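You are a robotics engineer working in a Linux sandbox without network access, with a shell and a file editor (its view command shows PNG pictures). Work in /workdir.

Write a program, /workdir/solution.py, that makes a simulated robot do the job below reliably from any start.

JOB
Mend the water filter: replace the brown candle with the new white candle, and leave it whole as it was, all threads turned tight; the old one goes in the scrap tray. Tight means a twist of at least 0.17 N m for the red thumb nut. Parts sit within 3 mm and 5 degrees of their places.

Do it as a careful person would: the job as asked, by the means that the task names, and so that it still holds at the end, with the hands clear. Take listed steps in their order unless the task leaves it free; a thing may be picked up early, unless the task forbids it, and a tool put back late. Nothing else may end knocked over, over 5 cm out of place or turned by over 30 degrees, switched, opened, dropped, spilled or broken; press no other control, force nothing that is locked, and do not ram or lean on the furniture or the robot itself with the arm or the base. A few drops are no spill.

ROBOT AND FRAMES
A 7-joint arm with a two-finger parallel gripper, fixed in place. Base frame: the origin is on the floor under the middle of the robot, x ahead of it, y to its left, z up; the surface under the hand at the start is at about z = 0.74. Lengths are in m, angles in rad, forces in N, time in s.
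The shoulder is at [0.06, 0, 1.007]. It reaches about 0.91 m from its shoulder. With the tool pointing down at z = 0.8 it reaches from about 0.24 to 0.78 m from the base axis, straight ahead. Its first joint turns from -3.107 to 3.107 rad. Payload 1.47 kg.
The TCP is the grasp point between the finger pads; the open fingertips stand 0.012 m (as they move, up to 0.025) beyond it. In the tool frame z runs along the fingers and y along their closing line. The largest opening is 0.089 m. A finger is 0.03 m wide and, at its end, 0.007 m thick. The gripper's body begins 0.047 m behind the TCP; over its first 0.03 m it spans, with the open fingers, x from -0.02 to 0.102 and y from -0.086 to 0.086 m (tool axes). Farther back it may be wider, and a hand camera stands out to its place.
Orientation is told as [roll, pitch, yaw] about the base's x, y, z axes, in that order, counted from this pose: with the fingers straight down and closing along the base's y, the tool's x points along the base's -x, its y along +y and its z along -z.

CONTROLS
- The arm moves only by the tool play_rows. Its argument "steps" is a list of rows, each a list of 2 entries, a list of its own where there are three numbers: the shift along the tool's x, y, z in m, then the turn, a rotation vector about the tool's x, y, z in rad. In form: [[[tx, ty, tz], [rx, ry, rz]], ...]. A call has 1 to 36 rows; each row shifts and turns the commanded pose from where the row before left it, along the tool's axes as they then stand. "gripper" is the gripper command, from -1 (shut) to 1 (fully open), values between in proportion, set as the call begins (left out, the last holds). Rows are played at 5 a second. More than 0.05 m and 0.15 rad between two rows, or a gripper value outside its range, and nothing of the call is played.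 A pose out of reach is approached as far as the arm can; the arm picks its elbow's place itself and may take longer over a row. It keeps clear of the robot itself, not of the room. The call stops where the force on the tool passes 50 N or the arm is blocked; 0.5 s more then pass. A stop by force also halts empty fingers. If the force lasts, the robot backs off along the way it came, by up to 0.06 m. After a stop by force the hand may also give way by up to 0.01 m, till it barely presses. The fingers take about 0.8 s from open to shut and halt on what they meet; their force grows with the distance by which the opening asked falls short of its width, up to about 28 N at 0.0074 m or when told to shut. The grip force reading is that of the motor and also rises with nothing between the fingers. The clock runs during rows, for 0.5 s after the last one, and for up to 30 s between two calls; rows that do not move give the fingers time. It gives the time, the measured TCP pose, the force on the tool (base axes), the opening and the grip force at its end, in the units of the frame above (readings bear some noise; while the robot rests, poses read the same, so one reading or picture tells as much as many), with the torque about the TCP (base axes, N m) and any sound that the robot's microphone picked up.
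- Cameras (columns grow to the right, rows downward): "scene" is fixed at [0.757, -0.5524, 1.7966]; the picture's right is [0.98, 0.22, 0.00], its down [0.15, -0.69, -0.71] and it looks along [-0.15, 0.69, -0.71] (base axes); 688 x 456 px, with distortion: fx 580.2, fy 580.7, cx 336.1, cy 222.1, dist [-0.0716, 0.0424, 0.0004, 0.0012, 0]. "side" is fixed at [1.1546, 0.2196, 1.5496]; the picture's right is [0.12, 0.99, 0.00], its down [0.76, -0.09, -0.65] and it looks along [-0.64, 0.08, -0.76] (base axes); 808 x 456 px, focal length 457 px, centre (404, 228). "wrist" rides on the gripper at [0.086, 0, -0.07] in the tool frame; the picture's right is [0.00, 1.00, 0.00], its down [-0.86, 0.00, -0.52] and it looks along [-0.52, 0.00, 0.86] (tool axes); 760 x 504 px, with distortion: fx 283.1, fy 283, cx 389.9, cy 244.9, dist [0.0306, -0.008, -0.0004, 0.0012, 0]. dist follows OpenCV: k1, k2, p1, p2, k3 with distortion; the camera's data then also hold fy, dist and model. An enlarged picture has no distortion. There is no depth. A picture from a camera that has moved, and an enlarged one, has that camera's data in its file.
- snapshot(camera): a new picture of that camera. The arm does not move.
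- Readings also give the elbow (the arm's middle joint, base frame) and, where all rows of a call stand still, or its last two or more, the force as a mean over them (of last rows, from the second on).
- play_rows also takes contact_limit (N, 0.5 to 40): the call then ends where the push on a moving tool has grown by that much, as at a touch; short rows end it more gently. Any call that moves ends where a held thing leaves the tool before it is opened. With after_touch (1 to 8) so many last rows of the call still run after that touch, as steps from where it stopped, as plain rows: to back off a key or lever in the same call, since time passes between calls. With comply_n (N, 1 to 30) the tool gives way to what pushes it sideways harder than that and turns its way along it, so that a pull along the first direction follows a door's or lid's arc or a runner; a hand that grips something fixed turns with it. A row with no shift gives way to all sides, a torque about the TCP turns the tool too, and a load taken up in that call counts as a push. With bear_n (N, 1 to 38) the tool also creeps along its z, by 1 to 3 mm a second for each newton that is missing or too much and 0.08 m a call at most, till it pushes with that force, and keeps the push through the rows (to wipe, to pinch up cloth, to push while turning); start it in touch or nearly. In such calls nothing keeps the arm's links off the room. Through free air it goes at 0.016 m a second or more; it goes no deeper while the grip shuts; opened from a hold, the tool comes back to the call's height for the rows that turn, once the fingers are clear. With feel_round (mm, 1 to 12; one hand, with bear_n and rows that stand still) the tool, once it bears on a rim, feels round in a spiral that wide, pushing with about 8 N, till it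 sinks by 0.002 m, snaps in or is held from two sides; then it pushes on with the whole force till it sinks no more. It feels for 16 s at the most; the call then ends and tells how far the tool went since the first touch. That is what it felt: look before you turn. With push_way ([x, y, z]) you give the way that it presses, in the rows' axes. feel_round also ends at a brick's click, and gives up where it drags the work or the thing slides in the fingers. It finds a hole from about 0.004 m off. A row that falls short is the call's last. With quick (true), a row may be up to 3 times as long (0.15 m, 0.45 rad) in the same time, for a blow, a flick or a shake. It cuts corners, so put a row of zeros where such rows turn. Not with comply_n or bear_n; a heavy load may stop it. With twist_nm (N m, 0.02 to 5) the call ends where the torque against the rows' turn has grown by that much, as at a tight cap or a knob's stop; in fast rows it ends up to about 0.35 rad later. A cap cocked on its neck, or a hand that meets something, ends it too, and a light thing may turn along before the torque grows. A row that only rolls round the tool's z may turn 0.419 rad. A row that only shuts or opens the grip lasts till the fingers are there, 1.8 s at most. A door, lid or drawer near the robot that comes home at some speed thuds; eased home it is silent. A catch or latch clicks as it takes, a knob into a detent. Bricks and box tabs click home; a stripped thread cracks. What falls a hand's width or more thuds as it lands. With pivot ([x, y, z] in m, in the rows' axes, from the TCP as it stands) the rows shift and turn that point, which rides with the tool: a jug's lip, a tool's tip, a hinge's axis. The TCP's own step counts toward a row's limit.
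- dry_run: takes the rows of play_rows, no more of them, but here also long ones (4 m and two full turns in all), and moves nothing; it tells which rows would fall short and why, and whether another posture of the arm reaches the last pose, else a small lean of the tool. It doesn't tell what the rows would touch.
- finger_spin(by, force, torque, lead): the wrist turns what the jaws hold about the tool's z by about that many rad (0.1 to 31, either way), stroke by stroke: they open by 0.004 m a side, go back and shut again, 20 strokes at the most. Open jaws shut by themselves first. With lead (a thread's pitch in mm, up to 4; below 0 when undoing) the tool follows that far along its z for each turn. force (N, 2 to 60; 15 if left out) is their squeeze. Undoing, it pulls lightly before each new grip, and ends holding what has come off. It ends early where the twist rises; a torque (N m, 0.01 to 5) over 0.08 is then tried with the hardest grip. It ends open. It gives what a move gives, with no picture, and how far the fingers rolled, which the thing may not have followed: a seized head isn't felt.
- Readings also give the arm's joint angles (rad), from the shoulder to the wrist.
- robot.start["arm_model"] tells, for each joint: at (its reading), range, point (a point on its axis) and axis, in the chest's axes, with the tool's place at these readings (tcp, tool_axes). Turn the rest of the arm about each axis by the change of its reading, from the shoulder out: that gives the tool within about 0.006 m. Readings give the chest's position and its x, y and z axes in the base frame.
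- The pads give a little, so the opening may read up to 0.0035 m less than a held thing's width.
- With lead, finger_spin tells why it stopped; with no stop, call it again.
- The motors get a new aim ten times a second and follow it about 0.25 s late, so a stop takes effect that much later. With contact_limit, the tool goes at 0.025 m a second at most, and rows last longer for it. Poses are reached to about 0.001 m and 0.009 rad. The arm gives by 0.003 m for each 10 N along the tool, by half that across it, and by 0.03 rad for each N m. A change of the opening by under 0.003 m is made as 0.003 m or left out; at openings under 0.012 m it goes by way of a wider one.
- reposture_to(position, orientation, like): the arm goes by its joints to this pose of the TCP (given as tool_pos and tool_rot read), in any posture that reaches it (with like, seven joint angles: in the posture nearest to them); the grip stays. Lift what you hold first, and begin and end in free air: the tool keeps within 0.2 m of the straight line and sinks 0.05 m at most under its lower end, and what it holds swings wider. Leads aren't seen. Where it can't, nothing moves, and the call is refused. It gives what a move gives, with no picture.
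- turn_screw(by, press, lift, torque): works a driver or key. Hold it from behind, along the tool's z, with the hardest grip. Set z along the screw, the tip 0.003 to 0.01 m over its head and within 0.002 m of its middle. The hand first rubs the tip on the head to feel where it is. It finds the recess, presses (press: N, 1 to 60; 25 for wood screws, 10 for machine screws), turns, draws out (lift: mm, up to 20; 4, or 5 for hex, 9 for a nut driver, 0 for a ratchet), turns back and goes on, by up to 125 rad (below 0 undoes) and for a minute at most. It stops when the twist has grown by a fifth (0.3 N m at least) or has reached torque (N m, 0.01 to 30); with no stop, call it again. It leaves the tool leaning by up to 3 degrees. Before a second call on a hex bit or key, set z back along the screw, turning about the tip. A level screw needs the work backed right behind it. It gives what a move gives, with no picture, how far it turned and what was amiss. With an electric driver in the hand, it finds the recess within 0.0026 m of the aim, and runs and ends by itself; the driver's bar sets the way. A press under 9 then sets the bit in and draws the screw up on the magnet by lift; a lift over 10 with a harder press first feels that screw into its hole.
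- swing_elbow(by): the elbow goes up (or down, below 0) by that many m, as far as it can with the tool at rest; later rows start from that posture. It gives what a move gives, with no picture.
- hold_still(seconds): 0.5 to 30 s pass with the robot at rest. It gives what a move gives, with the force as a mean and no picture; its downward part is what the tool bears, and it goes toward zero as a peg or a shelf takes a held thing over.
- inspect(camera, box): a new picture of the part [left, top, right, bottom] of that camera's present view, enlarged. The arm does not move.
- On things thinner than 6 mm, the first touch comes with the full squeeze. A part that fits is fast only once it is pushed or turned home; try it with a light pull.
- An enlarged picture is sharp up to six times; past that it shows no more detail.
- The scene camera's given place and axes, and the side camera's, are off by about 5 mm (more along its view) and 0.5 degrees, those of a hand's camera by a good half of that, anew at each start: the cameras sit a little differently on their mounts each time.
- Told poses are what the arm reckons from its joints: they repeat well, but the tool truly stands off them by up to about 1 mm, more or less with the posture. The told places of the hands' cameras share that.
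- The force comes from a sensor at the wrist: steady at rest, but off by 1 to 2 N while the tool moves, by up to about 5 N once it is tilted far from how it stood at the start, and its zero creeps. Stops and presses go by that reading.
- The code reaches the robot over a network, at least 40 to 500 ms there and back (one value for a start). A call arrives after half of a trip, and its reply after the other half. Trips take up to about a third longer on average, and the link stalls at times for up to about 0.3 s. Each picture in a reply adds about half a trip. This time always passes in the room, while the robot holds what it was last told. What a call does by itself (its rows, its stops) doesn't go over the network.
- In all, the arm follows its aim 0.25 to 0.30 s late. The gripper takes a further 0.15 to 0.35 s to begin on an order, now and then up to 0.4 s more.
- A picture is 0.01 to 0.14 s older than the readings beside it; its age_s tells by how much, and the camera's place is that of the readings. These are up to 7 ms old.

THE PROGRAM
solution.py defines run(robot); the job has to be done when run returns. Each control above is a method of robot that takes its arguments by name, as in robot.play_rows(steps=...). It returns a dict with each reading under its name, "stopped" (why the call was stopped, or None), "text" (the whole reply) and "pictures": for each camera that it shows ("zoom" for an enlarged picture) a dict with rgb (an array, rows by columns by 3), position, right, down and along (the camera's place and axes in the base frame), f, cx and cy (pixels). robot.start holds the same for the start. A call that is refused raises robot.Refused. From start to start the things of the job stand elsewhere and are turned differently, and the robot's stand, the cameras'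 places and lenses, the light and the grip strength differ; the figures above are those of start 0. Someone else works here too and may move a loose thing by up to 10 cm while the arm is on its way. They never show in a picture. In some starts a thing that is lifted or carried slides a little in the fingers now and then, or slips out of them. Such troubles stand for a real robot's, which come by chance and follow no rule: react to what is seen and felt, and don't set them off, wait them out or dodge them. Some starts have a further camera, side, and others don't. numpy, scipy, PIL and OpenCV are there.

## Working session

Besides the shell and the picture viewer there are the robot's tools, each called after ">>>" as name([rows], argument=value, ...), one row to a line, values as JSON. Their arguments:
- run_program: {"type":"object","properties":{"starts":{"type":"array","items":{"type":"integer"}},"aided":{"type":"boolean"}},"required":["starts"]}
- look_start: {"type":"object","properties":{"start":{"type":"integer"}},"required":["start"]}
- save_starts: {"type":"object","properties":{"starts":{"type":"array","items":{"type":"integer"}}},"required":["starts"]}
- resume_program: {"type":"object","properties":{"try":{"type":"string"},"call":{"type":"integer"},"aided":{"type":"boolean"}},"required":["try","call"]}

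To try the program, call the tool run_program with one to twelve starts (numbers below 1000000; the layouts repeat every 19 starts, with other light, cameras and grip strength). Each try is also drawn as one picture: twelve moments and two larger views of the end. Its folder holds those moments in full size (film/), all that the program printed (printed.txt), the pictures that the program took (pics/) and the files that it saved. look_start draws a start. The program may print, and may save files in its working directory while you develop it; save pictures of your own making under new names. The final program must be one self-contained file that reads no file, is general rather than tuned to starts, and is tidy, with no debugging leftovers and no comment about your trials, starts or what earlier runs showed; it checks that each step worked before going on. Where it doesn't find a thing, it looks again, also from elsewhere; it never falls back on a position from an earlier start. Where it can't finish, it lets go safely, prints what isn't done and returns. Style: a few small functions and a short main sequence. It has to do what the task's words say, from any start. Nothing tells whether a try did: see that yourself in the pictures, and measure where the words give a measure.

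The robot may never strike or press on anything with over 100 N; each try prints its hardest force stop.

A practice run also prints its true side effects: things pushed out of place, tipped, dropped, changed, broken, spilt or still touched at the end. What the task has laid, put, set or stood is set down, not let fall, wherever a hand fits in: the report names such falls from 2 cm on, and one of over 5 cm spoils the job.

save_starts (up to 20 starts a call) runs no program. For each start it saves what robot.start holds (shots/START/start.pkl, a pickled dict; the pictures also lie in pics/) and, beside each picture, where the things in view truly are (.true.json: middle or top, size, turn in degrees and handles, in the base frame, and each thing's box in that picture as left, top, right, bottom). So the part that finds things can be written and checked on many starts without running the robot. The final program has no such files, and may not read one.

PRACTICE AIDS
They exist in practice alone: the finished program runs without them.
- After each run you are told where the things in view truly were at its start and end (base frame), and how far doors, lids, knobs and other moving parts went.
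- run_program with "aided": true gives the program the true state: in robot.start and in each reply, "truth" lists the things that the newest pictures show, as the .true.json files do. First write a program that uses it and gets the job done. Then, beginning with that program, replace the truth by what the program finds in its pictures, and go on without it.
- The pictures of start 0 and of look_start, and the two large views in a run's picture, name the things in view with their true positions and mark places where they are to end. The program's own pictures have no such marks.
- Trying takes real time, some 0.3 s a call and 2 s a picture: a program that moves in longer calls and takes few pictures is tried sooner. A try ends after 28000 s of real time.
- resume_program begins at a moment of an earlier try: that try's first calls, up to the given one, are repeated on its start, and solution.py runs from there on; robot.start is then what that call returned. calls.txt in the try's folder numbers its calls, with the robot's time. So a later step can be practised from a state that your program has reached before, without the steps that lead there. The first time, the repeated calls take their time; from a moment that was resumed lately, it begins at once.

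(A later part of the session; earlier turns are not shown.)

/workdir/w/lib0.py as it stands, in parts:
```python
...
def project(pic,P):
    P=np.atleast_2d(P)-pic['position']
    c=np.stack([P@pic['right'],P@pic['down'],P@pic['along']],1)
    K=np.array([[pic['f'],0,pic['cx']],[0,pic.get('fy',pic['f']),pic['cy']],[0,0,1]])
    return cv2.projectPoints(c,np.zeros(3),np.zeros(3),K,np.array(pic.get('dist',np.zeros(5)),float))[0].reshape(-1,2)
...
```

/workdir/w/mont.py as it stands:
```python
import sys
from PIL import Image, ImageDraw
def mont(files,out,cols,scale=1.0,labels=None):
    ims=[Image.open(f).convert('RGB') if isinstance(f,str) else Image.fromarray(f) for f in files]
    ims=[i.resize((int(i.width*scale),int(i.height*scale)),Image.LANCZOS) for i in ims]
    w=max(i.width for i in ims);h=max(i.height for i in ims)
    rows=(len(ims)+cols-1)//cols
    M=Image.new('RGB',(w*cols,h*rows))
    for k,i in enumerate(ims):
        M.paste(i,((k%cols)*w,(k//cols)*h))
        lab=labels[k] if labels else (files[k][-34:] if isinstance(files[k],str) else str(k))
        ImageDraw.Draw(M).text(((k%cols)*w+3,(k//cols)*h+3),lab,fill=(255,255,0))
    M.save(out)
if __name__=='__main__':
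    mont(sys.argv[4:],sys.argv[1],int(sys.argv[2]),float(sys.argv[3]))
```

```bash
mkdir -p /workdir/src; cd /workdir; cat > src/a_shapes.py <<'E'
"""Mend the water filter: swap its brown candle for the white one.

Every part is a few coloured convex solids. Their outlines are fitted to the pictures to find the
parts, to see how they sit in the fingers and to check each step.
"""
import cv2
import numpy as np
from scipy.spatial import ConvexHull
from scipy.spatial.transform import Rotation

TABLE = 0.74


class Stuck(Exception):
    """A step that can't be done."""


# ---------------------------------------------------------------- frames and shapes

def frame(xyz=(0, 0, 0), yaw=0.0, pitch=0.0, roll=0.0):
    pose = np.eye(4)
    pose[:3, :3] = Rotation.from_euler('xyz', [roll, pitch, yaw]).as_matrix()
    pose[:3, 3] = xyz
    return pose


def nudged(pose, step):
    """The pose shifted by step[:3] and turned by step[3:], both in the axes it is given in."""
    out = pose.copy()
    out[:3, :3] = cv2.Rodrigues(np.asarray(step[3:], float))[0] @ pose[:3, :3]
    out[:3, 3] += step[:3]
    return out


def apply(pose, points):
    return np.asarray(points) @ pose[:3, :3].T + pose[:3, 3]


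inverse = np.linalg.inv


def wrap(angle, period=2 * np.pi):
    return (angle + period / 2) % period - period / 2


def heading(vector):
    return np.arctan2(vector[1], vector[0])


class Solid:
    """A convex body. Its colour is None where the cameras can't tell it from its surroundings."""

    def __init__(self, colour, points):
        self.colour, self.points = colour, np.array(points, float)
        self.planes = np.unique(ConvexHull(self.points).equations.round(7), axis=0)
        self.middle = (self.points.min(0) + self.points.max(0)) / 2

    def crossed(self, eye, targets):
        """How far along the way from eye to each target the body begins; inf if it is missed."""
        rate = (targets - eye) @ self.planes[:, :3].T + 1e-12
        share = -(self.planes[:, :3] @ eye + self.planes[:, 3]) / rate
        enter = np.where(rate < 0, share, 0).max(1)
        return np.where(enter < np.where(rate > 0, share, np.inf).min(1), enter, np.inf)


def lathe(colour, profile, at=frame(), sides=32):
    turn = np.linspace(0, 2 * np.pi, sides, endpoint=False)
    return Solid(colour, apply(at, [(r * np.cos(a), r * np.sin(a), z) for r, z in profile for a in turn]))


def rod(colour, radius, low, high, at=frame(), sides=32):
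    return lathe(colour, [(radius, low), (radius, high)], at, sides)


def block(colour, xs, ys, zs):
    return Solid(colour, [(x, y, z) for x in xs for y in ys for z in zs])


def candle(colour):
    body = [(0.018, 0.008), (0.018, 0.068), (0.0165, 0.0735), (0.012, 0.078), (0.004, 0.08)]
    return [rod('blue', 0.018, 0, 0.008), lathe(colour, body)]


def thumb_nut(at=frame()):
    return [rod('red', 0.0117, 0.003, 0.015, at), rod('brass', 0.005, 0.0145, 0.0152, at),
            rod(None, 0.006, 0, 0.003, at, 8)]


# A part's frame has its origin in the middle of its foot. The base's x runs along the studs.
STUD = 0.046
SEAT = {'nut 1': frame((-STUD, 0, 0.133)), 'nut 2': frame((STUD, 0, 0.133)),
        'housing': frame((0, 0, 0.03)), 'brown candle': frame((0, 0, 0.03)),
        'white candle': frame((0, 0, 0.03))}
SHAPE = {
    'nut 1': thumb_nut(),
    'nut 2': thumb_nut(),
    'housing': [block('blue', (-0.06, 0.06), (-0.014, 0.014), (0.091, 0.103)),
                rod('glass', 0.028, 0, 0.091)],
    'brown candle': candle('brown'),
    'white candle': candle('white'),
    'tray': [block('black', (-0.055, 0.055), (-0.06, 0.06), (0, 0.022))],
    'base': [rod('blue', 0.034, 0.03, 0.038),
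             rod('brass', 0.003, 0.05, 0.075, frame((0, 0, 0.02), roll=-np.pi / 2)),
             block(None, (-0.075, 0.075), (-0.05, 0.05), (0, 0.03)),
             rod(None, 0.0033, 0.03, 0.148, frame((-STUD, 0, 0)), 8),
             rod(None, 0.0033, 0.03, 0.148, frame((STUD, 0, 0)), 8)],
}


def fingertip(opening):
    """How far the fingers end beyond the TCP."""
    return np.interp(opening, [0.03, 0.056, 0.075, 0.089], [0.0245, 0.021, 0.017, 0.012])


def hand_shape(opening):
    """What the wrist camera sees of the hand, in the tool frame."""
    tip, inner = fingertip(opening) + 0.001, opening / 2 - 0.0005
    side = [(inner, tip), (inner + 0.009, tip), (inner + 0.019, tip - 0.012), (inner, -0.047),
            (inner + 0.055, -0.047)]
    fingers = [Solid(None, [(x, sign * y, z) for x in (-0.016, 0.016) for y, z in side])
               for sign in (-1, 1)]
    return fingers + [block(None, (-0.025, 0.025), (-0.07, 0.07), (-0.1, -0.045))]
E
cat > src/b_sight.py <<'E'


# ---------------------------------------------------------------- pictures

def ramp(values, low, high):
    return np.clip((values - low) / (high - low), 0, 1)


def colour_maps(rgb):
    """How much each pixel is of each colour, 0 to 1, in a picture whose table is plain grey."""
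    r, g, b = cv2.split(cv2.GaussianBlur(rgb, (0, 0), 0.6))
    warmth, hue = (r - b) / (r + 15), (g - b) / np.maximum(r - b, 1)
    strong = ramp(warmth, 0.3, 0.55)
    return {
        'red': ramp((r - g) / (r + 15), 0.2, 0.55) * ramp(hue, 0.26, 0.14),
        'brown': strong * ramp(hue, 0.14, 0.24) * ramp(hue, 0.56, 0.46),
        'brass': strong * ramp(hue, 0.42, 0.58),
        'blue': ramp((b - r) / (b + 40), 0.2, 0.42),
        'white': ramp(warmth, 0.02, 0.11) * ramp(warmth, 0.4, 0.28) * ramp(g, 40, 70),
        'black': ramp(g, 115, 65) * ramp(abs(r - b) / (g + 30), 0.25, 0.15),
        'table': ramp(abs(warmth), 0.09, 0.05) * ramp(g, 70, 100),
    }


class View:
    """A picture, its camera, and the parts of the hand that stand in it."""

    def __init__(self, picture, gains=(1, 1, 1), hand=()):
        axes = np.column_stack([picture['right'], picture['down'], picture['along']])
        self.camera = frame(picture['position'])
        self.camera[:3, :3] = Rotation.from_matrix(axes).as_matrix()
        self.focal = np.array([picture['f'], picture.get('fy') or picture['f']])
        self.centre = np.array([picture['cx'], picture['cy']])
        dist = picture.get('dist')
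        self.dist = np.zeros(5) if dist is None else np.array(dist, float)
        self.rgb = np.asarray(picture['rgb'], np.float32) * np.float32(gains)
        self.size = np.array(self.rgb.shape[1::-1])
        self.maps, self.hand = colour_maps(self.rgb), list(hand)

    def project(self, points, camera=None):
        """Pixels of the points, and the size of a pixel at each, in m."""
        camera = self.camera if camera is None else camera
        local = (np.atleast_2d(points) - camera[:3, 3]) @ camera[:3, :3]
        depth = np.maximum(local[:, 2], 1e-3)
        x, y = np.clip(local[:, :2].T / depth, -2, 2)
        k1, k2, p1, p2, k3 = self.dist
        r2 = x * x + y * y
        bulge = 1 + r2 * (k1 + r2 * (k2 + r2 * k3))
        flat = np.column_stack([x * bulge + 2 * p1 * x * y + p2 * (r2 + 2 * x * x),
                                y * bulge + 2 * p2 * x * y + p1 * (r2 + 2 * y * y)])
        return flat * self.focal + self.centre, depth / self.focal[0]

    def at_height(self, pixel, z):
        """The point at height z that a pixel shows."""
        flat = ((np.array(pixel, float) - self.centre) / self.focal).reshape(1, 1, 2)
        ray = self.camera[:3, :3] @ np.append(cv2.undistortPoints(flat, np.eye(3), self.dist), 1)
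        return self.camera[:3, 3] + ray * (z - self.camera[2, 3]) / min(ray[2], -1e-3)

    def shows(self, points, others=(), colour=None):
        """Which points lie in the picture, neither behind other solids nor on their own colour."""
        pixels = self.project(points)[0]
        seen = ((pixels > 2) & (pixels < self.size - 3)).all(1)
        for solid, pose in [*others, *self.hand]:
            back = inverse(pose)
            begins = solid.crossed(apply(back, self.camera[:3, 3]), apply(back, points))
            if solid.colour != 'glass':
                seen &= begins >= (np.inf if colour and solid.colour == colour else 0.996)
        return seen

    def sample(self, colour, pixels):
        image = self.maps[colour] if colour else self.rgb
        return cv2.remap(image, np.float32(pixels), None, cv2.INTER_LINEAR, borderMode=cv2.BORDER_REPLICATE)

    def outline(self, solid, pose, count=64):
        """Points round a solid's outline, in its own frame, and the outward normals in the picture."""
        pixels = self.project(apply(pose, solid.points))[0]
        start = cv2.convexHull(np.float32(pixels), returnPoints=False).ravel()
        end = np.roll(start, -1)
        side = pixels[end] - pixels[start]
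        length = np.linalg.norm(side, axis=1) + 1e-9
        run = np.cumsum(length)
        along = (np.arange(count) + 0.5) / count * run[-1]
        k = np.searchsorted(run, along)
        share = ((run[k] - along) / length[k])[:, None]
        points = solid.points[start[k]] * share + solid.points[end[k]] * (1 - share)
        return points, side[k, ::-1] * [1, -1] / length[k, None]

    def edges(self, colour, pixels, normals, span):
        """How far along each normal the colour ends, in pixels within span, and whether it does."""
        ticks = np.arange(-20, 21)
        pace = max(span / 16, 0.5)
        lines = pixels[:, None] + normals[:, None] * (ticks * pace)[:, None]
        profile, width = self.sample(colour, lines), 4 if pace < 1 else 2
        kernel = np.float32([[1] * width + [0] + [-1] * width]) / width
        drop = cv2.filter2D(profile, -1, kernel, borderType=cv2.BORDER_REPLICATE)
        best = (drop * np.exp(-(ticks * pace / span) ** 2 / 2)).argmax(1)
        contrast = (np.gradient(self.sample(None, lines), axis=1) ** 2).sum(2) + 1e-6
        weight = contrast * (abs(ticks - ticks[best, None]) <= width)
        return (weight @ ticks) / weight.sum(1) * pace, drop[np.arange(len(best)), best] > 0.35


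def matches(view, solids, pose, others, reach):
    """For each coloured solid in sight: outline points, normals, edge pixels and which have an edge."""
    for solid in solids:
        if solid.colour not in view.maps:
            continue
        points, normals = view.outline(solid, pose)
        rest = [*others, *((s, pose) for s in solids if s is not solid)]
        seen = view.shows(apply(pose, points), rest, solid.colour)
        if seen.sum() >= 6:
            points, normals = points[seen], normals[seen]
            pixels, scale = view.project(apply(pose, points))
            offset, found = view.edges(solid.colour, pixels, normals, max(reach / scale.mean(), 2.5))
            yield points, normals, pixels + normals * offset[:, None], found


def fit(views, solids, pose, slack, others=(), axes=np.eye(4), mount_slack=(0,) * 6,
        reaches=(0.012, 0.012, 0.008, 0.005, 0.003, 0.002, 0.0015, 0.0015)):
    """Move the pose till its outlines lie on the pictures' edges.

    slack tells how far it may shift along and turn about the given axes, mount_slack the same for
    the camera on its mount. Gives the pose, the share of the outlines that fits, and the mount.
    """
    slack = np.array([*slack, *mount_slack], float)
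    told, local = [view.camera for view in views], inverse(axes) @ pose

    def state(x):
        return axes @ nudged(local, x[:6] * slack[:6]), nudged(np.eye(4), x[6:] * slack[6:])

    def misfit(x, pairs):
        pose, mount = state(x)
        gaps = []
        for view, camera, points, normals, goal, _ in pairs:
            pixels, scale = view.project(apply(pose, points), camera @ mount)
            gaps.append(((pixels - goal) * normals).sum(1) * scale / np.hypot(0.0002, 0.6 * scale))
        return np.concatenate(gaps)

    x, free, score = np.zeros(12), np.flatnonzero(slack), 0.0
    for reach in reaches:
        pose, mount = state(x)
        for view, camera in zip(views, told):
            view.camera = camera @ mount
        pairs = [(view, camera, *match) for view, camera in zip(views, told)
                 for match in matches(view, solids, pose, others, reach)]
        if not pairs:
            return pose, 0.0, mount
        found, gap = np.concatenate([pair[-1] for pair in pairs]), misfit(x, pairs)
        slope = np.column_stack([misfit(x + 0.01 * np.eye(12)[k], pairs) - gap for k in free]) / 0.01
        step = np.zeros(len(free))
        for _ in range(4):
            weight = 0.1 * found / (1 + ((gap + slope @ step) * 0.0008 / reach) ** 2)
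            step = -np.linalg.solve(slope.T * weight @ slope + np.eye(len(free)),
                                    slope.T * weight @ gap + x[free])
        x[free] += step
        score = (found & (abs(gap + slope @ step) < 3)).sum() / (len(found) + 4)
    pose, mount = state(x)
    return pose, score, mount
E
cat > w/dev.py <<'E'
import sys, json, glob, numpy as np, cv2, time
from PIL import Image
sys.path.insert(0,'/workdir/w')
from mont import mont
for _f in sorted(glob.glob('/workdir/src/[a-y]_*.py')): exec(compile(open(_f).read(),_f,'exec'))
def load(f):
    f=f.replace('.png','')
    p=json.load(open(f+'.json')); p={k:(np.array(v) if isinstance(v,list) else v) for k,v in p.items()}; p['rgb']=np.array(Image.open(f+'.png').convert('RGB')); return p
def autogain(p):
    a=p['rgb'].reshape(-1,3).astype(float)+1
    m=(a.min(1)>100)&(a.max(1)/a.min(1)<1.4); l=np.log(a[m,0]/a[m,2]); t=np.percentile(l,25); k=abs(l-t)<0.03
    c=np.median(a[m][k],0); return c[1]/c
CAM=np.eye(4); CAM[:3,:3]=np.array([[0,1,0],[-0.8565,0,-0.5161],[-0.5161,0,0.8565]]).T; CAM[:3,3]=[0.086,0,-0.07]
def toolof(v): return v.camera@inverse(CAM)
def truth(s):
    T={}
    for c in ('wrist','side','scene'):
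        try: L=json.load(open(f'/workdir/shots/{s}/pics/000_{c}.true.json'))['things']
        except Exception: continue
        for t in L: T[t['name']]=t
    return T
def draw(v,items,up=1,others=()):
    im=np.clip(v.rgb,0,255).astype(np.uint8).copy()
    if up!=1: im=cv2.resize(im,None,fx=up,fy=up,interpolation=cv2.INTER_CUBIC)
    for s,pose in list(items)+v.hand:
        pts,n=v.outline(s,pose,120); P=apply(pose,pts)
        seen=v.shows(P,[(a,b) for a,b in list(items)+list(others) if not (a is s and b is pose)],s.colour) if (s,id(pose)) not in [(a,id(b)) for a,b in v.hand] else np.ones(len(P),bool)
        for (u,w),k in zip((v.project(P)[0]+0.5)*up-0.5,seen):
            if k and 0<=u<im.shape[1]-1 and 0<=w<im.shape[0]-1: im[int(round(w)),int(round(u))]=(0,255,0) if s.colour in v.maps else (255,0,255); im[int(round(w)),int(round(u))+1 if u<im.shape[1]-2 else 0]=(0,255,0) if s.colour in v.maps else (255,0,255)
    return im
def maps_img(v):
    m=v.maps; col={'red':(255,0,0),'brown':(170,90,0),'brass':(255,255,0),'blue':(0,80,255),'white':(255,255,255),'black':(0,120,0),'table':(90,90,90)}
    return np.clip(sum(m[k][...,None]*np.array(c) for k,c in col.items()),0,255).astype(np.uint8)
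def moved(s,T): return Solid(s.colour,apply(T,s.points))
E
cat > w/t1.py <<'E'
exec(open('/workdir/w/dev.py').read())
ims=[]
for r,fs in (('008_start1',['004_wrist','012_zoom','041_zoom']),('008_start14',['004_wrist','016_zoom','033_zoom']),('008_start9',['004_wrist','000_scene','036_zoom']),('005_start7',['014_zoom','067_zoom','084_zoom'])):
    g=autogain(load(f'runs/{r}/pics/'+('004_wrist' if '008' in r else '059_wrist')))
    for f in fs:
        p=load(f'runs/{r}/pics/{f}'); v=View(p,autogain(p) if 'scene' in f else g); ims.append(maps_img(v))
mont(ims,'w/m.png',3,0.7)
E
python3 w/t1.py
```

```text
Traceback (most recent call last):
  File "/workdir/w/t1.py", line 4, in <module>
    g=autogain(load(f'runs/{r}/pics/'+('004_wrist' if '008' in r else '059_wrist')))
               ~~~~^^^^^^^^^^^^^^^^^^^^^^^^^^^^^^^^^^^^^^^^^^^^^^^^^^^^^^^^^^^^^^^^
  File "<string>", line 8, in load
FileNotFoundError: [Errno 2] No such file or directory: 'runs/008_start14/pics/004_wrist.json'
```

View /workdir/w/m.png

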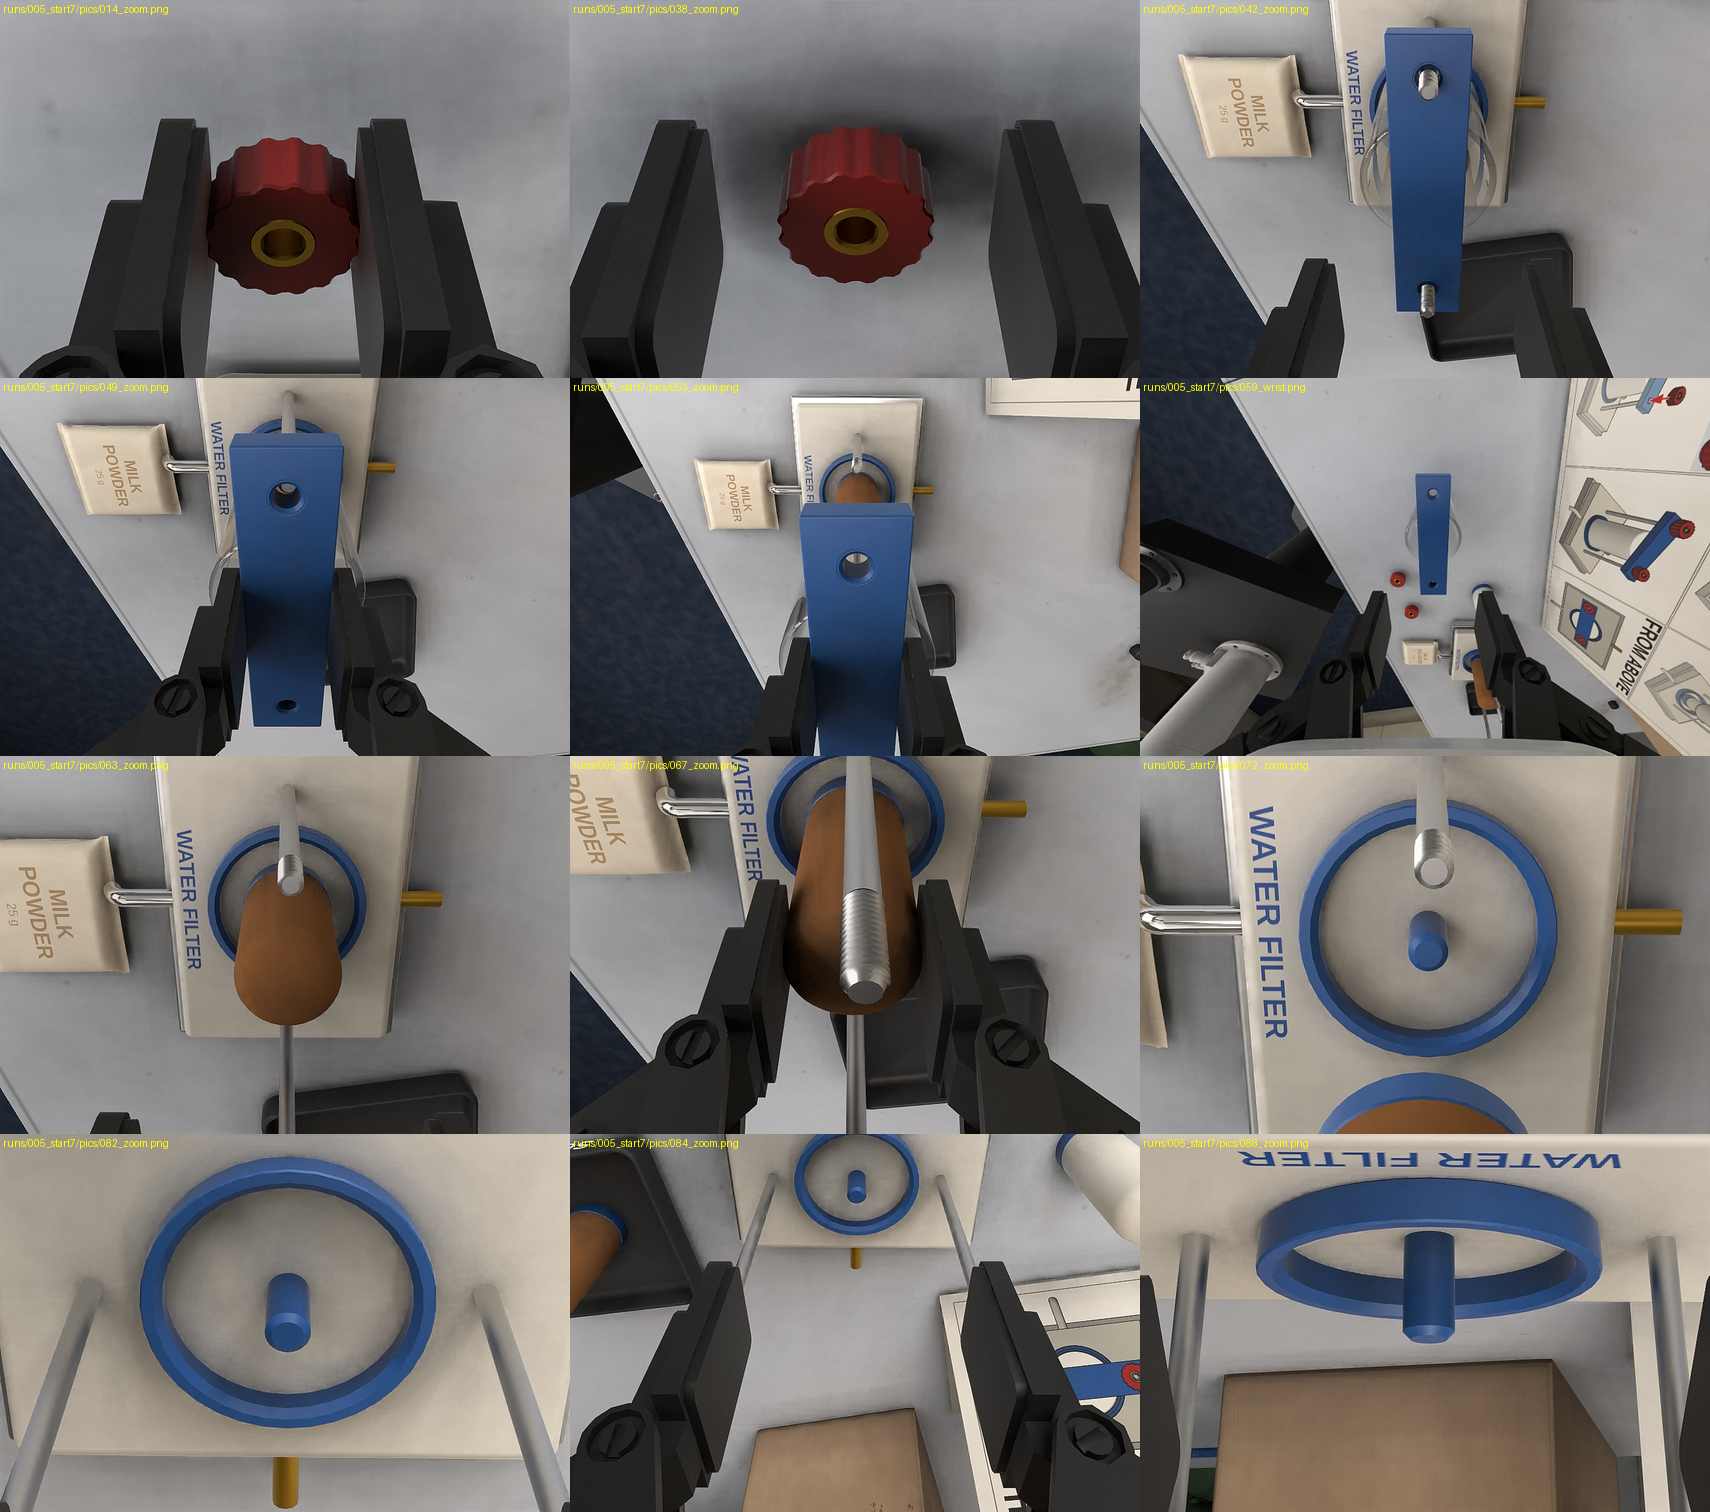

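```bash
cd /workdir; cat >> w/dev.py <<'E'
def pics(r,kind): return sorted(glob.glob(f'/workdir/runs/{r}/pics/*_{kind}.png'))
E
cat > w/t1.py <<'E'
exec(open('/workdir/w/dev.py').read())
ims=[]
for r,fs in (('008_start1',[('wrist',1),('zoom',1),('zoom',7)]),('008_start14',[('wrist',1),('zoom',2),('zoom',5)]),('008_start9',[('wrist',1),('scene',0),('zoom',6)]),('005_start7',[('zoom',0),('zoom',9),('zoom',12)])):
    g=autogain(load(pics(r,'wrist')[1]))
    for k,i in fs:
        p=load(pics(r,k)[i]); v=View(p,autogain(p) if 'scene' in k else g); ims.append(maps_img(v))
mont(ims,'w/m.png',3,0.62)
E
python3 w/t1.py
```

```text
(no output)
```

View /workdir/w/m.png

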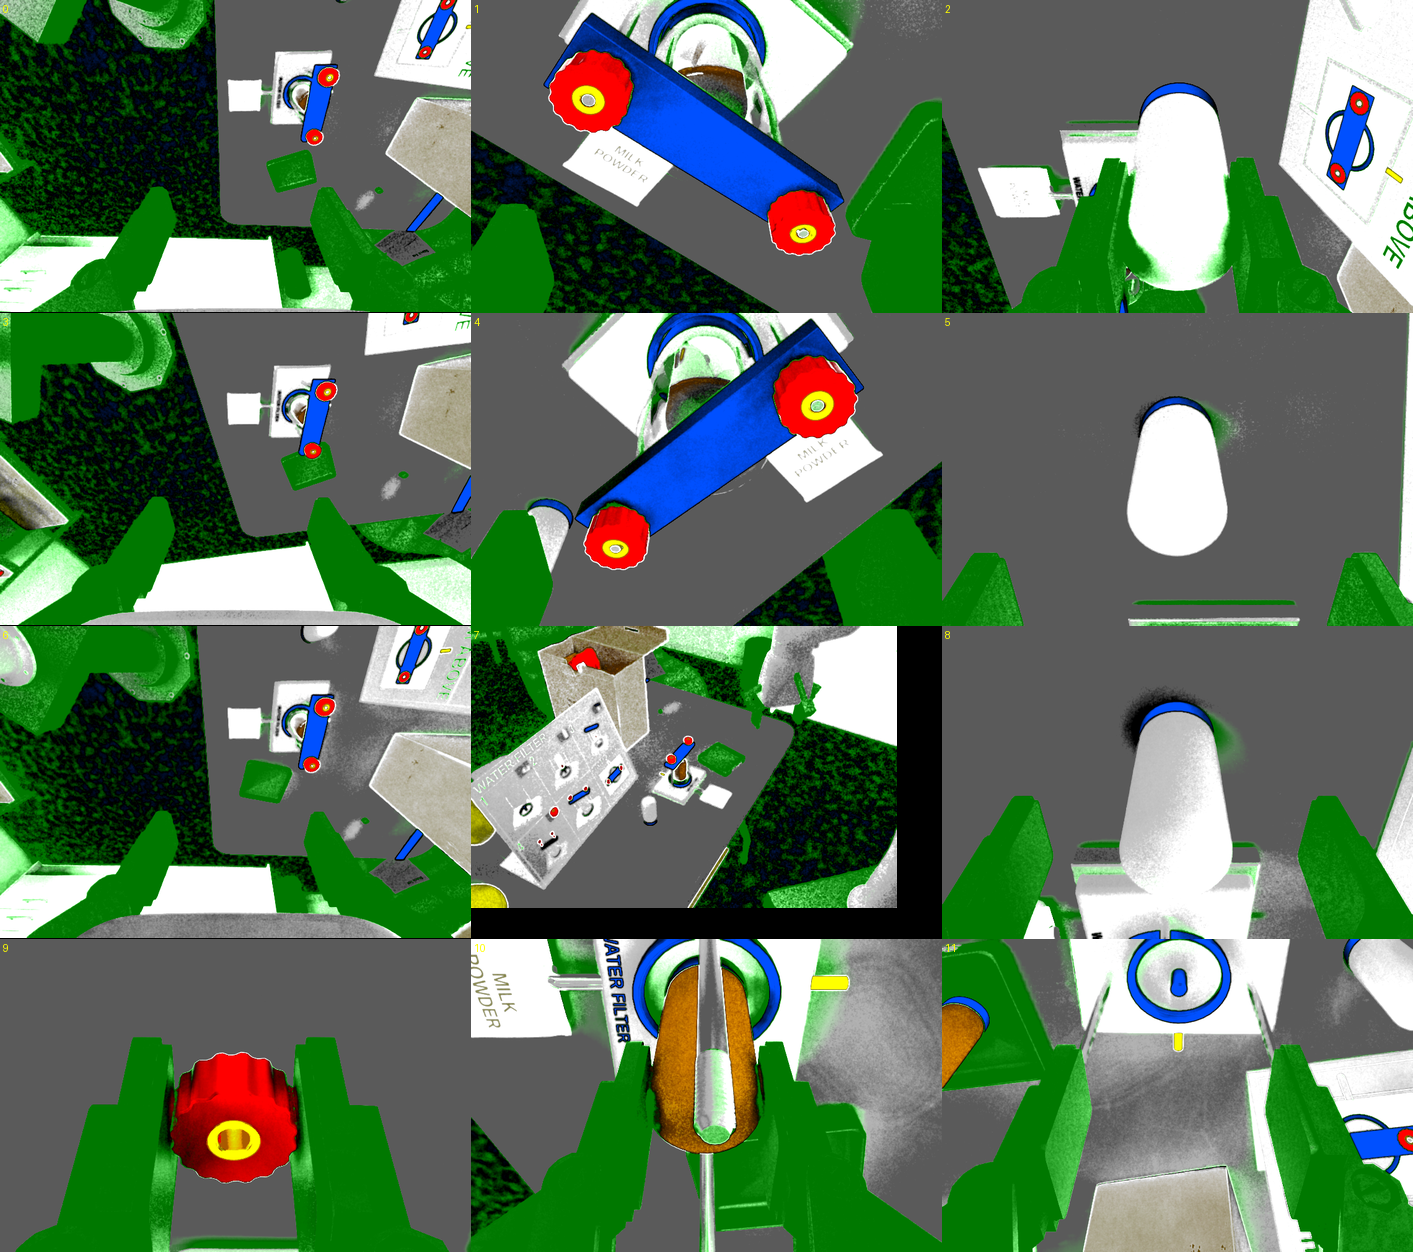

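```bash
cd /workdir; sed -i "s/ramp((b - r) \/ (b + 40), 0.2, 0.42)/ramp((b - r) \/ (b + 40), 0.17, 0.36)/; s/ramp(warmth, 0.02, 0.11)/ramp(warmth, 0.02, 0.085)/" src/b_sight.py
cat > w/t2.py <<'E'
exec(open('/workdir/w/dev.py').read())
np.set_printoptions(precision=2,suppress=True,linewidth=150)
ims=[]
for s in (1,5,14,9):
    r=f'008_start{s}'; g=autogain(load(pics(r,'wrist')[1])); T=truth(s); h=T['filter housing']
    B=frame((*h['centre'][:2],0.74),np.radians(h['yaw']))
    views=[]
    for f in pics(r,'zoom')[:5]:
        v=View(load(f),g); v.hand=[(x,toolof(v)) for x in hand_shape(0.089)]; views.append(v)
    solids=SHAPE['base']+[moved(x,SEAT[n]) for n in ('nut 1','nut 2','housing') for x in SHAPE[n]]
    t=time.time()
    P,sc,M=fit(views,solids,nudged(B,[0.004,-0.003,0,0,0,0.03]),(0.01,0.01,0.001,0,0,0.1),mount_slack=(0.003,)*3+(0.006,)*3)
    print(s,'t %.2f'%(time.time()-t),'score %.2f'%sc,(P[:3,3]-B[:3,3])*1000,np.degrees(heading(P[:,0])-heading(B[:,0])).round(2),'mount',M[:3,3]*1000,np.degrees(cv2.Rodrigues(M[:3,:3])[0].ravel()))
    for v in views:
        Q,sc,_=fit([v],solids,P,(0.01,0.01,0,0,0,0.1)); print('   ',(Q[:3,3]-P[:3,3])*1000,np.degrees(heading(Q[:,0])-heading(P[:,0])).round(2),'%.2f'%sc,end='')
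    print()
    if s==1: ims+=[draw(v,[(x,P) for x in solids]) for v in (views[0],views[1],views[3],views[4])]
mont(ims,'w/m.png',2,1)
E
python3 w/t2.py
```

```text
1 t 0.35 score 0.82 [-0.72  0.56  0.37] 0.5 mount [-0.08 -0.84  3.02] [ 0.3  -0.12 -0.08]
    [ 0.17 -0.02  0.  ] -0.09 0.84    [-0.15  0.29  0.  ] 0.16 0.86    [-0.13 -0.07  0.  ] -0.05 0.78    [0.   0.07 0.  ] 0.12 0.78    [ 0.12 -0.16  0.  ] 0.01 0.83
5 t 0.35 score 0.82 [-0.23 -0.11  0.04] 0.14 mount [-1.28  3.03  0.64] [ 0.28 -0.08 -0.02]
    [-0.05  0.15  0.  ] -0.08 0.82    [-0.16 -0.2   0.  ] 0.11 0.88    [0.11 0.01 0.  ] -0.07 0.81    [-0.    0.02  0.  ] 0.08 0.80    [ 0.12 -0.05  0.  ] 0.02 0.83
14 t 0.32 score 0.83 [-0.39  0.66  0.16] 0.24 mount [0.34 0.28 1.61] [0.25 0.2  0.11]
    [ 0.13 -0.09  0.  ] -0.03 0.83    [-0.12  0.01  0.  ] 0.09 0.86    [0.12 0.05 0.  ] -0.07 0.79    [-0.26  0.24  0.  ] 0.11 0.81    [ 0.19 -0.22  0.  ] 0.05 0.86
9 t 0.32 score 0.83 [-0.34  0.38 -0.32] 0.2 mount [ 0.85 -1.64 -4.35] [ 0.39  0.06 -0.  ]
    [0.11 0.11 0.  ] -0.01 0.83    [-0.23  0.    0.  ] 0.06 0.82    [-0.02 -0.07  0.  ] -0.09 0.81    [-0.06 -0.05  0.  ] 0.14 0.80    [ 0.2  -0.06  0.  ] 0.01 0.83
```

View /workdir/w/m.png

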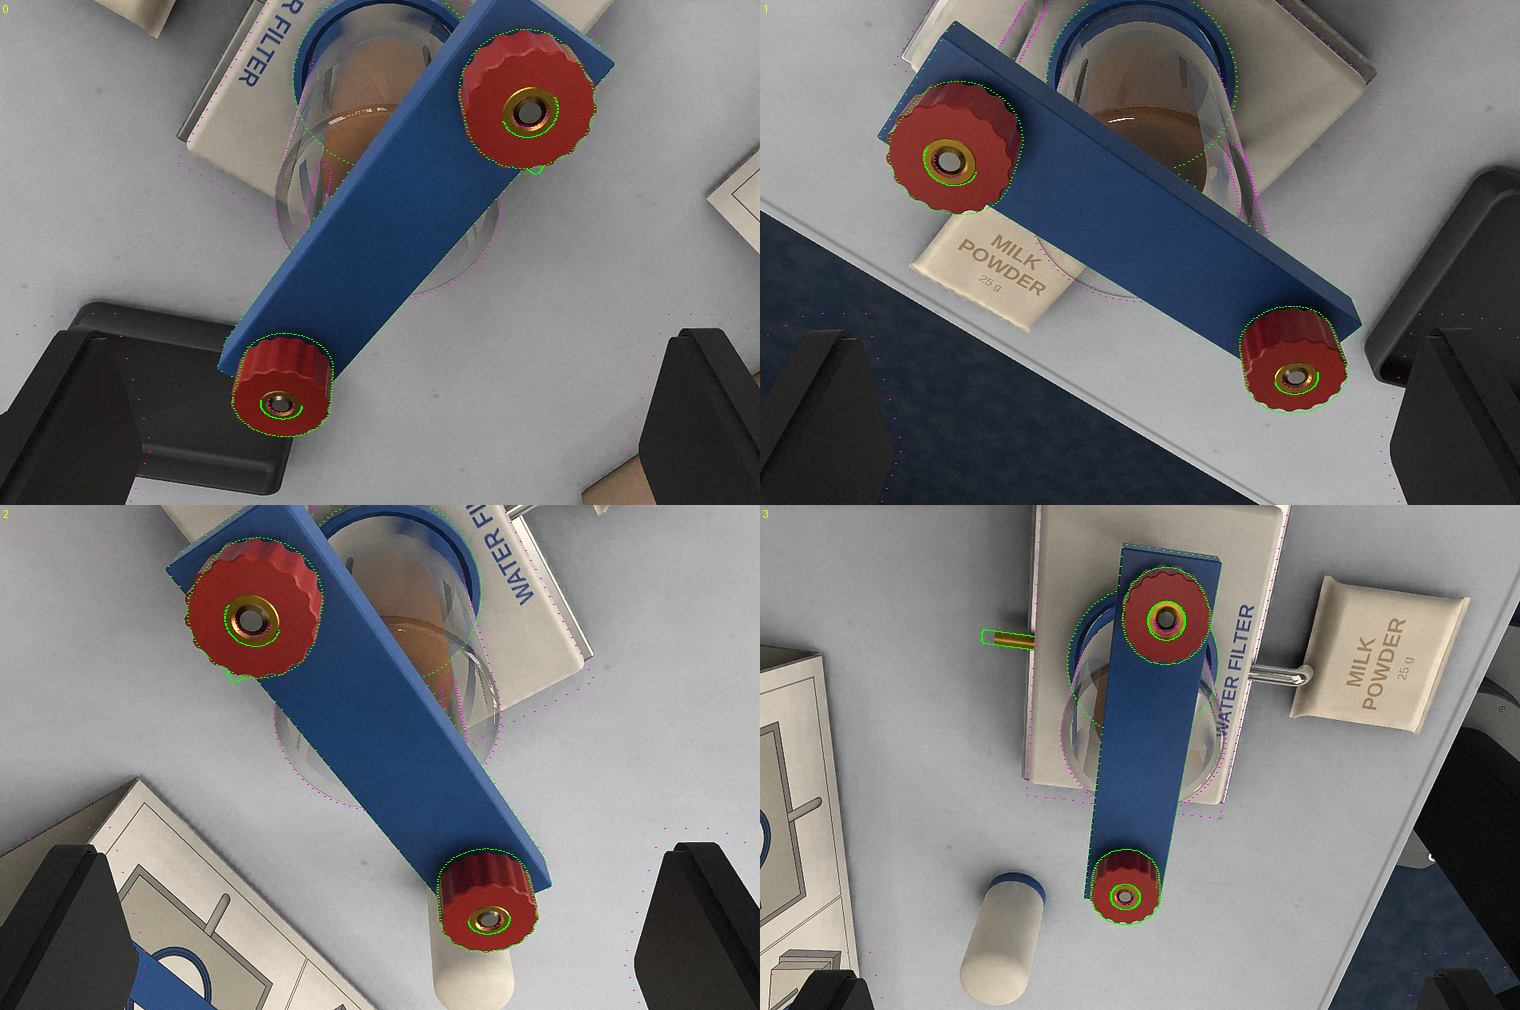

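```bash
cd /workdir; cat > w/t3.py <<'E'
exec(open('/workdir/w/dev.py').read())
from scipy.optimize import least_squares
np.set_printoptions(precision=2,suppress=True,linewidth=150)
def filt(d):
    nut=lambda at:[rod('red',d['nr'],d['nz'],0.015,at),rod('brass',d['br'],0.015+d['bz']-0.0001,0.015+d['bz'],at),rod(None,0.006,0,0.003,at,8)]
    return [rod('blue',d['rr'],0.03,0.03+d['rh']),rod('brass',d['tr'],0.05,d['tl'],frame((0,0,d['tz']),roll=-np.pi/2)),block(None,(-0.07,0.07),(-0.05,0.05),(0,0.03)),
      block('blue',(-d['hl'],d['hl']),(-d['hw'],d['hw']),(0.133-d['ht'],0.133)),rod(None,0.028,0.03,0.121)]+nut(frame((-d['st'],0,0.133)))+nut(frame((d['st'],0,0.133)))
def cand(d,c='white'):
    body=[(d['cr'],d['bh']),(d['cr'],d['z0']),(d['r1'],0.074),(d['r2'],0.078),(d['r3'],0.08)]
    return [rod('blue',d['bdr'],0,d['bh']),lathe(c,body)]
def tray(d): return [Solid('black',[(x*(d['tx']-e),y*(d['ty']-e),z) for x in (-1,1) for y in (-1,1) for e,z in ((d['te'],0),(0,d['th']))])]
def tune(make,d,cases,slack):
    keys=list(d)
    for it in range(4):
        data=[]
        for c in cases:
            c['P'],sc,_=fit(c['views'],make(d),c['P'],slack,mount_slack=c.get('ms',(0,)*6),reaches=(0.005,0.003,0.002,0.0015))
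            for v in c['views']:
                S=make(d)
                for k,s in enumerate(S):
                    if s.colour not in v.maps: continue
                    for pts,n,goal,found in matches(v,[s],c['P'],[(x,c['P']) for x in S if x is not s]+c.get('oth',[]),0.003 if it else 0.006):
                        data.append((v,k,c['P'],n[found],goal[found]))
        def res(x):
            S=make(dict(zip(keys,x/1000))); out=[]
            for v,k,P,n,goal in data:
                px,sc=v.project(apply(P,S[k].points))
                out.append(((px@n.T).max(0)-(goal*n).sum(1))*sc.mean()*1000)
            return np.concatenate(out+[(x-x0)*0.3])
        x0=np.array([d[k] for k in keys])*1000
        r=least_squares(res,x0,loss='cauchy',f_scale=0.3 if it else 1,diff_step=1e-3); d=dict(zip(keys,r.x/1000))
    print({k:round(float(v)*1000,2) for k,v in d.items()},'score',round(sc,2),'med',np.median(abs(r.fun)).round(3)); return d
cases=[];cc=[];tc=[]
for s in (1,5,14,9):
    r=f'008_start{s}'; g=autogain(load(pics(r,'wrist')[1])); T=truth(s); h=T['filter housing']
    B=frame((*h['centre'][:2],0.74),np.radians(h['yaw']))
    def mk(f,o=0.089):
        v=View(load(f),g); v.hand=[(x,toolof(v)) for x in hand_shape(o)]; return v
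    views=[mk(f) for f in pics(r,'zoom')[:5]]; told=views[0].camera
    cases.append(dict(views=views,P=B,ms=(0.003,)*3+(0.006,)*3,told=told,s=s,mk=mk,T=T,r=r))
d=tune(filt,dict(nr=.0117,nz=.003,br=.005,bz=.0002,rr=.034,rh=.008,tr=.003,tl=.068,tz=.02,hl=.06,hw=.014,ht=.012,st=.046),cases,(0.01,0.01,0,0,0,0.1))
for c in cases:
    M=inverse(c['told'])@c['views'][0].camera; r=c['r']; g=autogain(load(pics(r,'wrist')[1]))
    def mk(f,o=0.089):
        v=View(load(f),g); v.hand=[(x,toolof(v)) for x in hand_shape(o)]; v.camera=v.camera@M; return v
    W=pics(r,'wrist'); Z=pics(r,'zoom')
    cc.append(dict(views=[mk(f) for f in Z[5:7]+[W[7]]],P=frame((*c['T']['white candle']['centre'][:2],0.74))))
    t=c['T']['scrap tray']; tc.append(dict(views=[mk(f) for f in W[1:8]],P=frame((*t['top'][:2],0.74),np.radians(t['yaw'])),oth=[(x,c['P']) for x in filt(d)]))
dc=tune(cand,dict(cr=.018,bh=.008,z0=.068,r1=.0165,r2=.012,r3=.004,bdr=.018),cc,(0.01,0.01,0,0,0,0))
dt=tune(tray,dict(tx=.055,ty=.06,te=.003,th=.022),tc,(0.01,0.01,0,0,0,0.2))
print([truth(s)['scrap tray']['size'] for s in range(19) if 'scrap tray' in truth(s)])
for c,k,t in zip(cases,cc,tc): print((k['P'][:2,3]-c['T']['white candle']['centre'][:2])*1000,(t['P'][:2,3]-c['T']['scrap tray']['top'][:2])*1000)
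mont([draw(cc[0]['views'][1],[(x,cc[0]['P']) for x in cand(dc)]),draw(tc[3]['views'][5],[(x,tc[3]['P']) for x in tray(dt)])],'w/m.png',2,1)
E
python3 w/t3.py
```

```text
{'nr': 11.68, 'nz': 4.24, 'br': 4.85, 'bz': 0.13, 'rr': 33.26, 'rh': 9.73, 'tr': 3.21, 'tl': 68.5, 'tz': 21.21, 'hl': 60.01, 'hw': 13.83, 'ht': 11.17, 'st': 46.06} score 0.94 med 0.165Traceback (most recent call last):
  File "/workdir/w/t3.py", line 48, in <module>
    t=c['T']['scrap tray']; tc.append(dict(views=[mk(f) for f in W[1:8]],P=frame((*t['top'][:2],0.74),np.radians(t['yaw'])),oth=[(x,c['P']) for x in filt(d)]))
                                                                                   ~^^^^^^^
KeyError: 'top'
```

View /workdir/w/m.png

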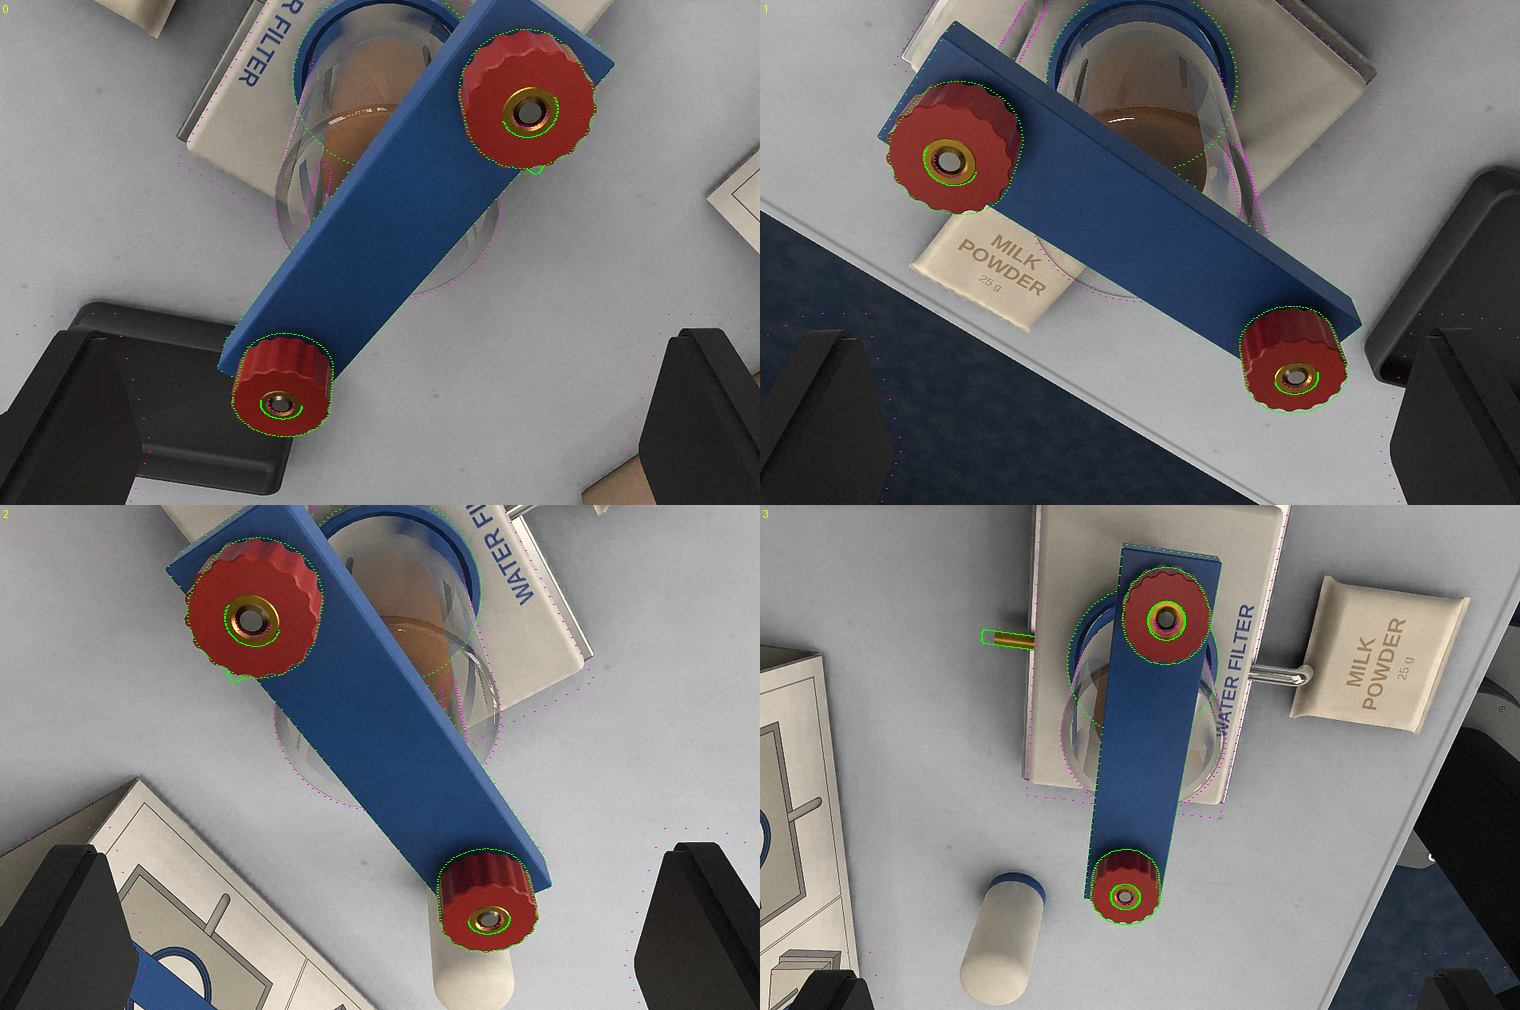

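```bash
cd /workdir; python3 - <<'E'
import re
s=open('w/t3.py').read()
s=s.replace("t=c['T']['scrap tray'];","t=c['T']['scrap tray']; t['top']=t.get('top',t.get('centre'));")
s=s.replace("print([truth(s)['scrap tray']['size'] for s in range(19) if 'scrap tray' in truth(s)])","print(set(tuple(truth(s)['scrap tray']['size']) for s in range(19) if 'scrap tray' in truth(s)))")
s+='''
r='005_start7'; g=autogain(load(pics(r,'wrist')[1]))
def mk(n,o=0.089):
    v=View(load(f'runs/{r}/pics/{n}'),g); return v
def base(d): return [Solid('blue',[(rr*np.cos(a),rr*np.sin(a),z) for rr,z in ((d['rr'],0.03),(d['rr'],0.03+d['rh'])) for a in np.arange(32)*np.pi/16]),rod('brass',d['tr'],0.05,d['tl'],frame((0,0,d['tz']),roll=-np.pi/2)),block(None,(-0.07,0.07),(-0.05,0.05),(0,0.03))]
c=dict(views=[mk(n) for n in ('072_zoom','082_zoom','084_zoom','088_zoom','063_zoom')],P=frame((0.4403,0.2758,0.74),np.radians(-59)),ms=(0.003,)*3+(0.006,)*3)
db=tune(base,dict(rr=.0335,rh=.009,tr=.003,tl=.068,tz=.021),[c],(0.01,0.01,0,0,0,0.1)); print(c['P'][:3,3],np.degrees(heading(c['P'][:,0])))
mont([draw(cc[0]['views'][1],[(x,cc[0]['P']) for x in cand(dc)]),draw(tc[3]['views'][5],[(x,tc[3]['P']) for x in tray(dt)])]+[draw(v,[(x,c['P']) for x in base(db)]) for v in c['views'][2:4]],'w/m.png',2,0.9)
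'''
open('w/t3.py','w').write(s)
E
python3 w/t3.py
```

```text
{'nr': 11.68, 'nz': 4.24, 'br': 4.85, 'bz': 0.13, 'rr': 33.26, 'rh': 9.73, 'tr': 3.21, 'tl': 68.5, 'tz': 21.21, 'hl': 60.01, 'hw': 13.83, 'ht': 11.17, 'st': 46.06} score 0.94 med 0.165
{'cr': 18.08, 'bh': 8.4, 'z0': 70.61, 'r1': 17.07, 'r2': 13.39, 'r3': 4.0, 'bdr': 18.4} score 0.76 med 0.122
{'tx': 55.2, 'ty': 59.96, 'te': 2.03, 'th': 19.9} score 0.65 med 0.481
{(0.104, 0.114), (0.11, 0.12, 0.022)}
[-0.81  1.06] [0.24 1.1 ]
[ 0.1  -0.77] [-0.35 -0.11]
[0.58 0.2 ] [-0.75  0.42]
[-0.07  0.16] [-0.04 -0.14]
{'rr': 33.3, 'rh': 8.64, 'tr': 3.36, 'tl': 69.05, 'tz': 21.09} score 0.88 med 0.174
[0.44 0.28 0.74] -59.04390055324378
```

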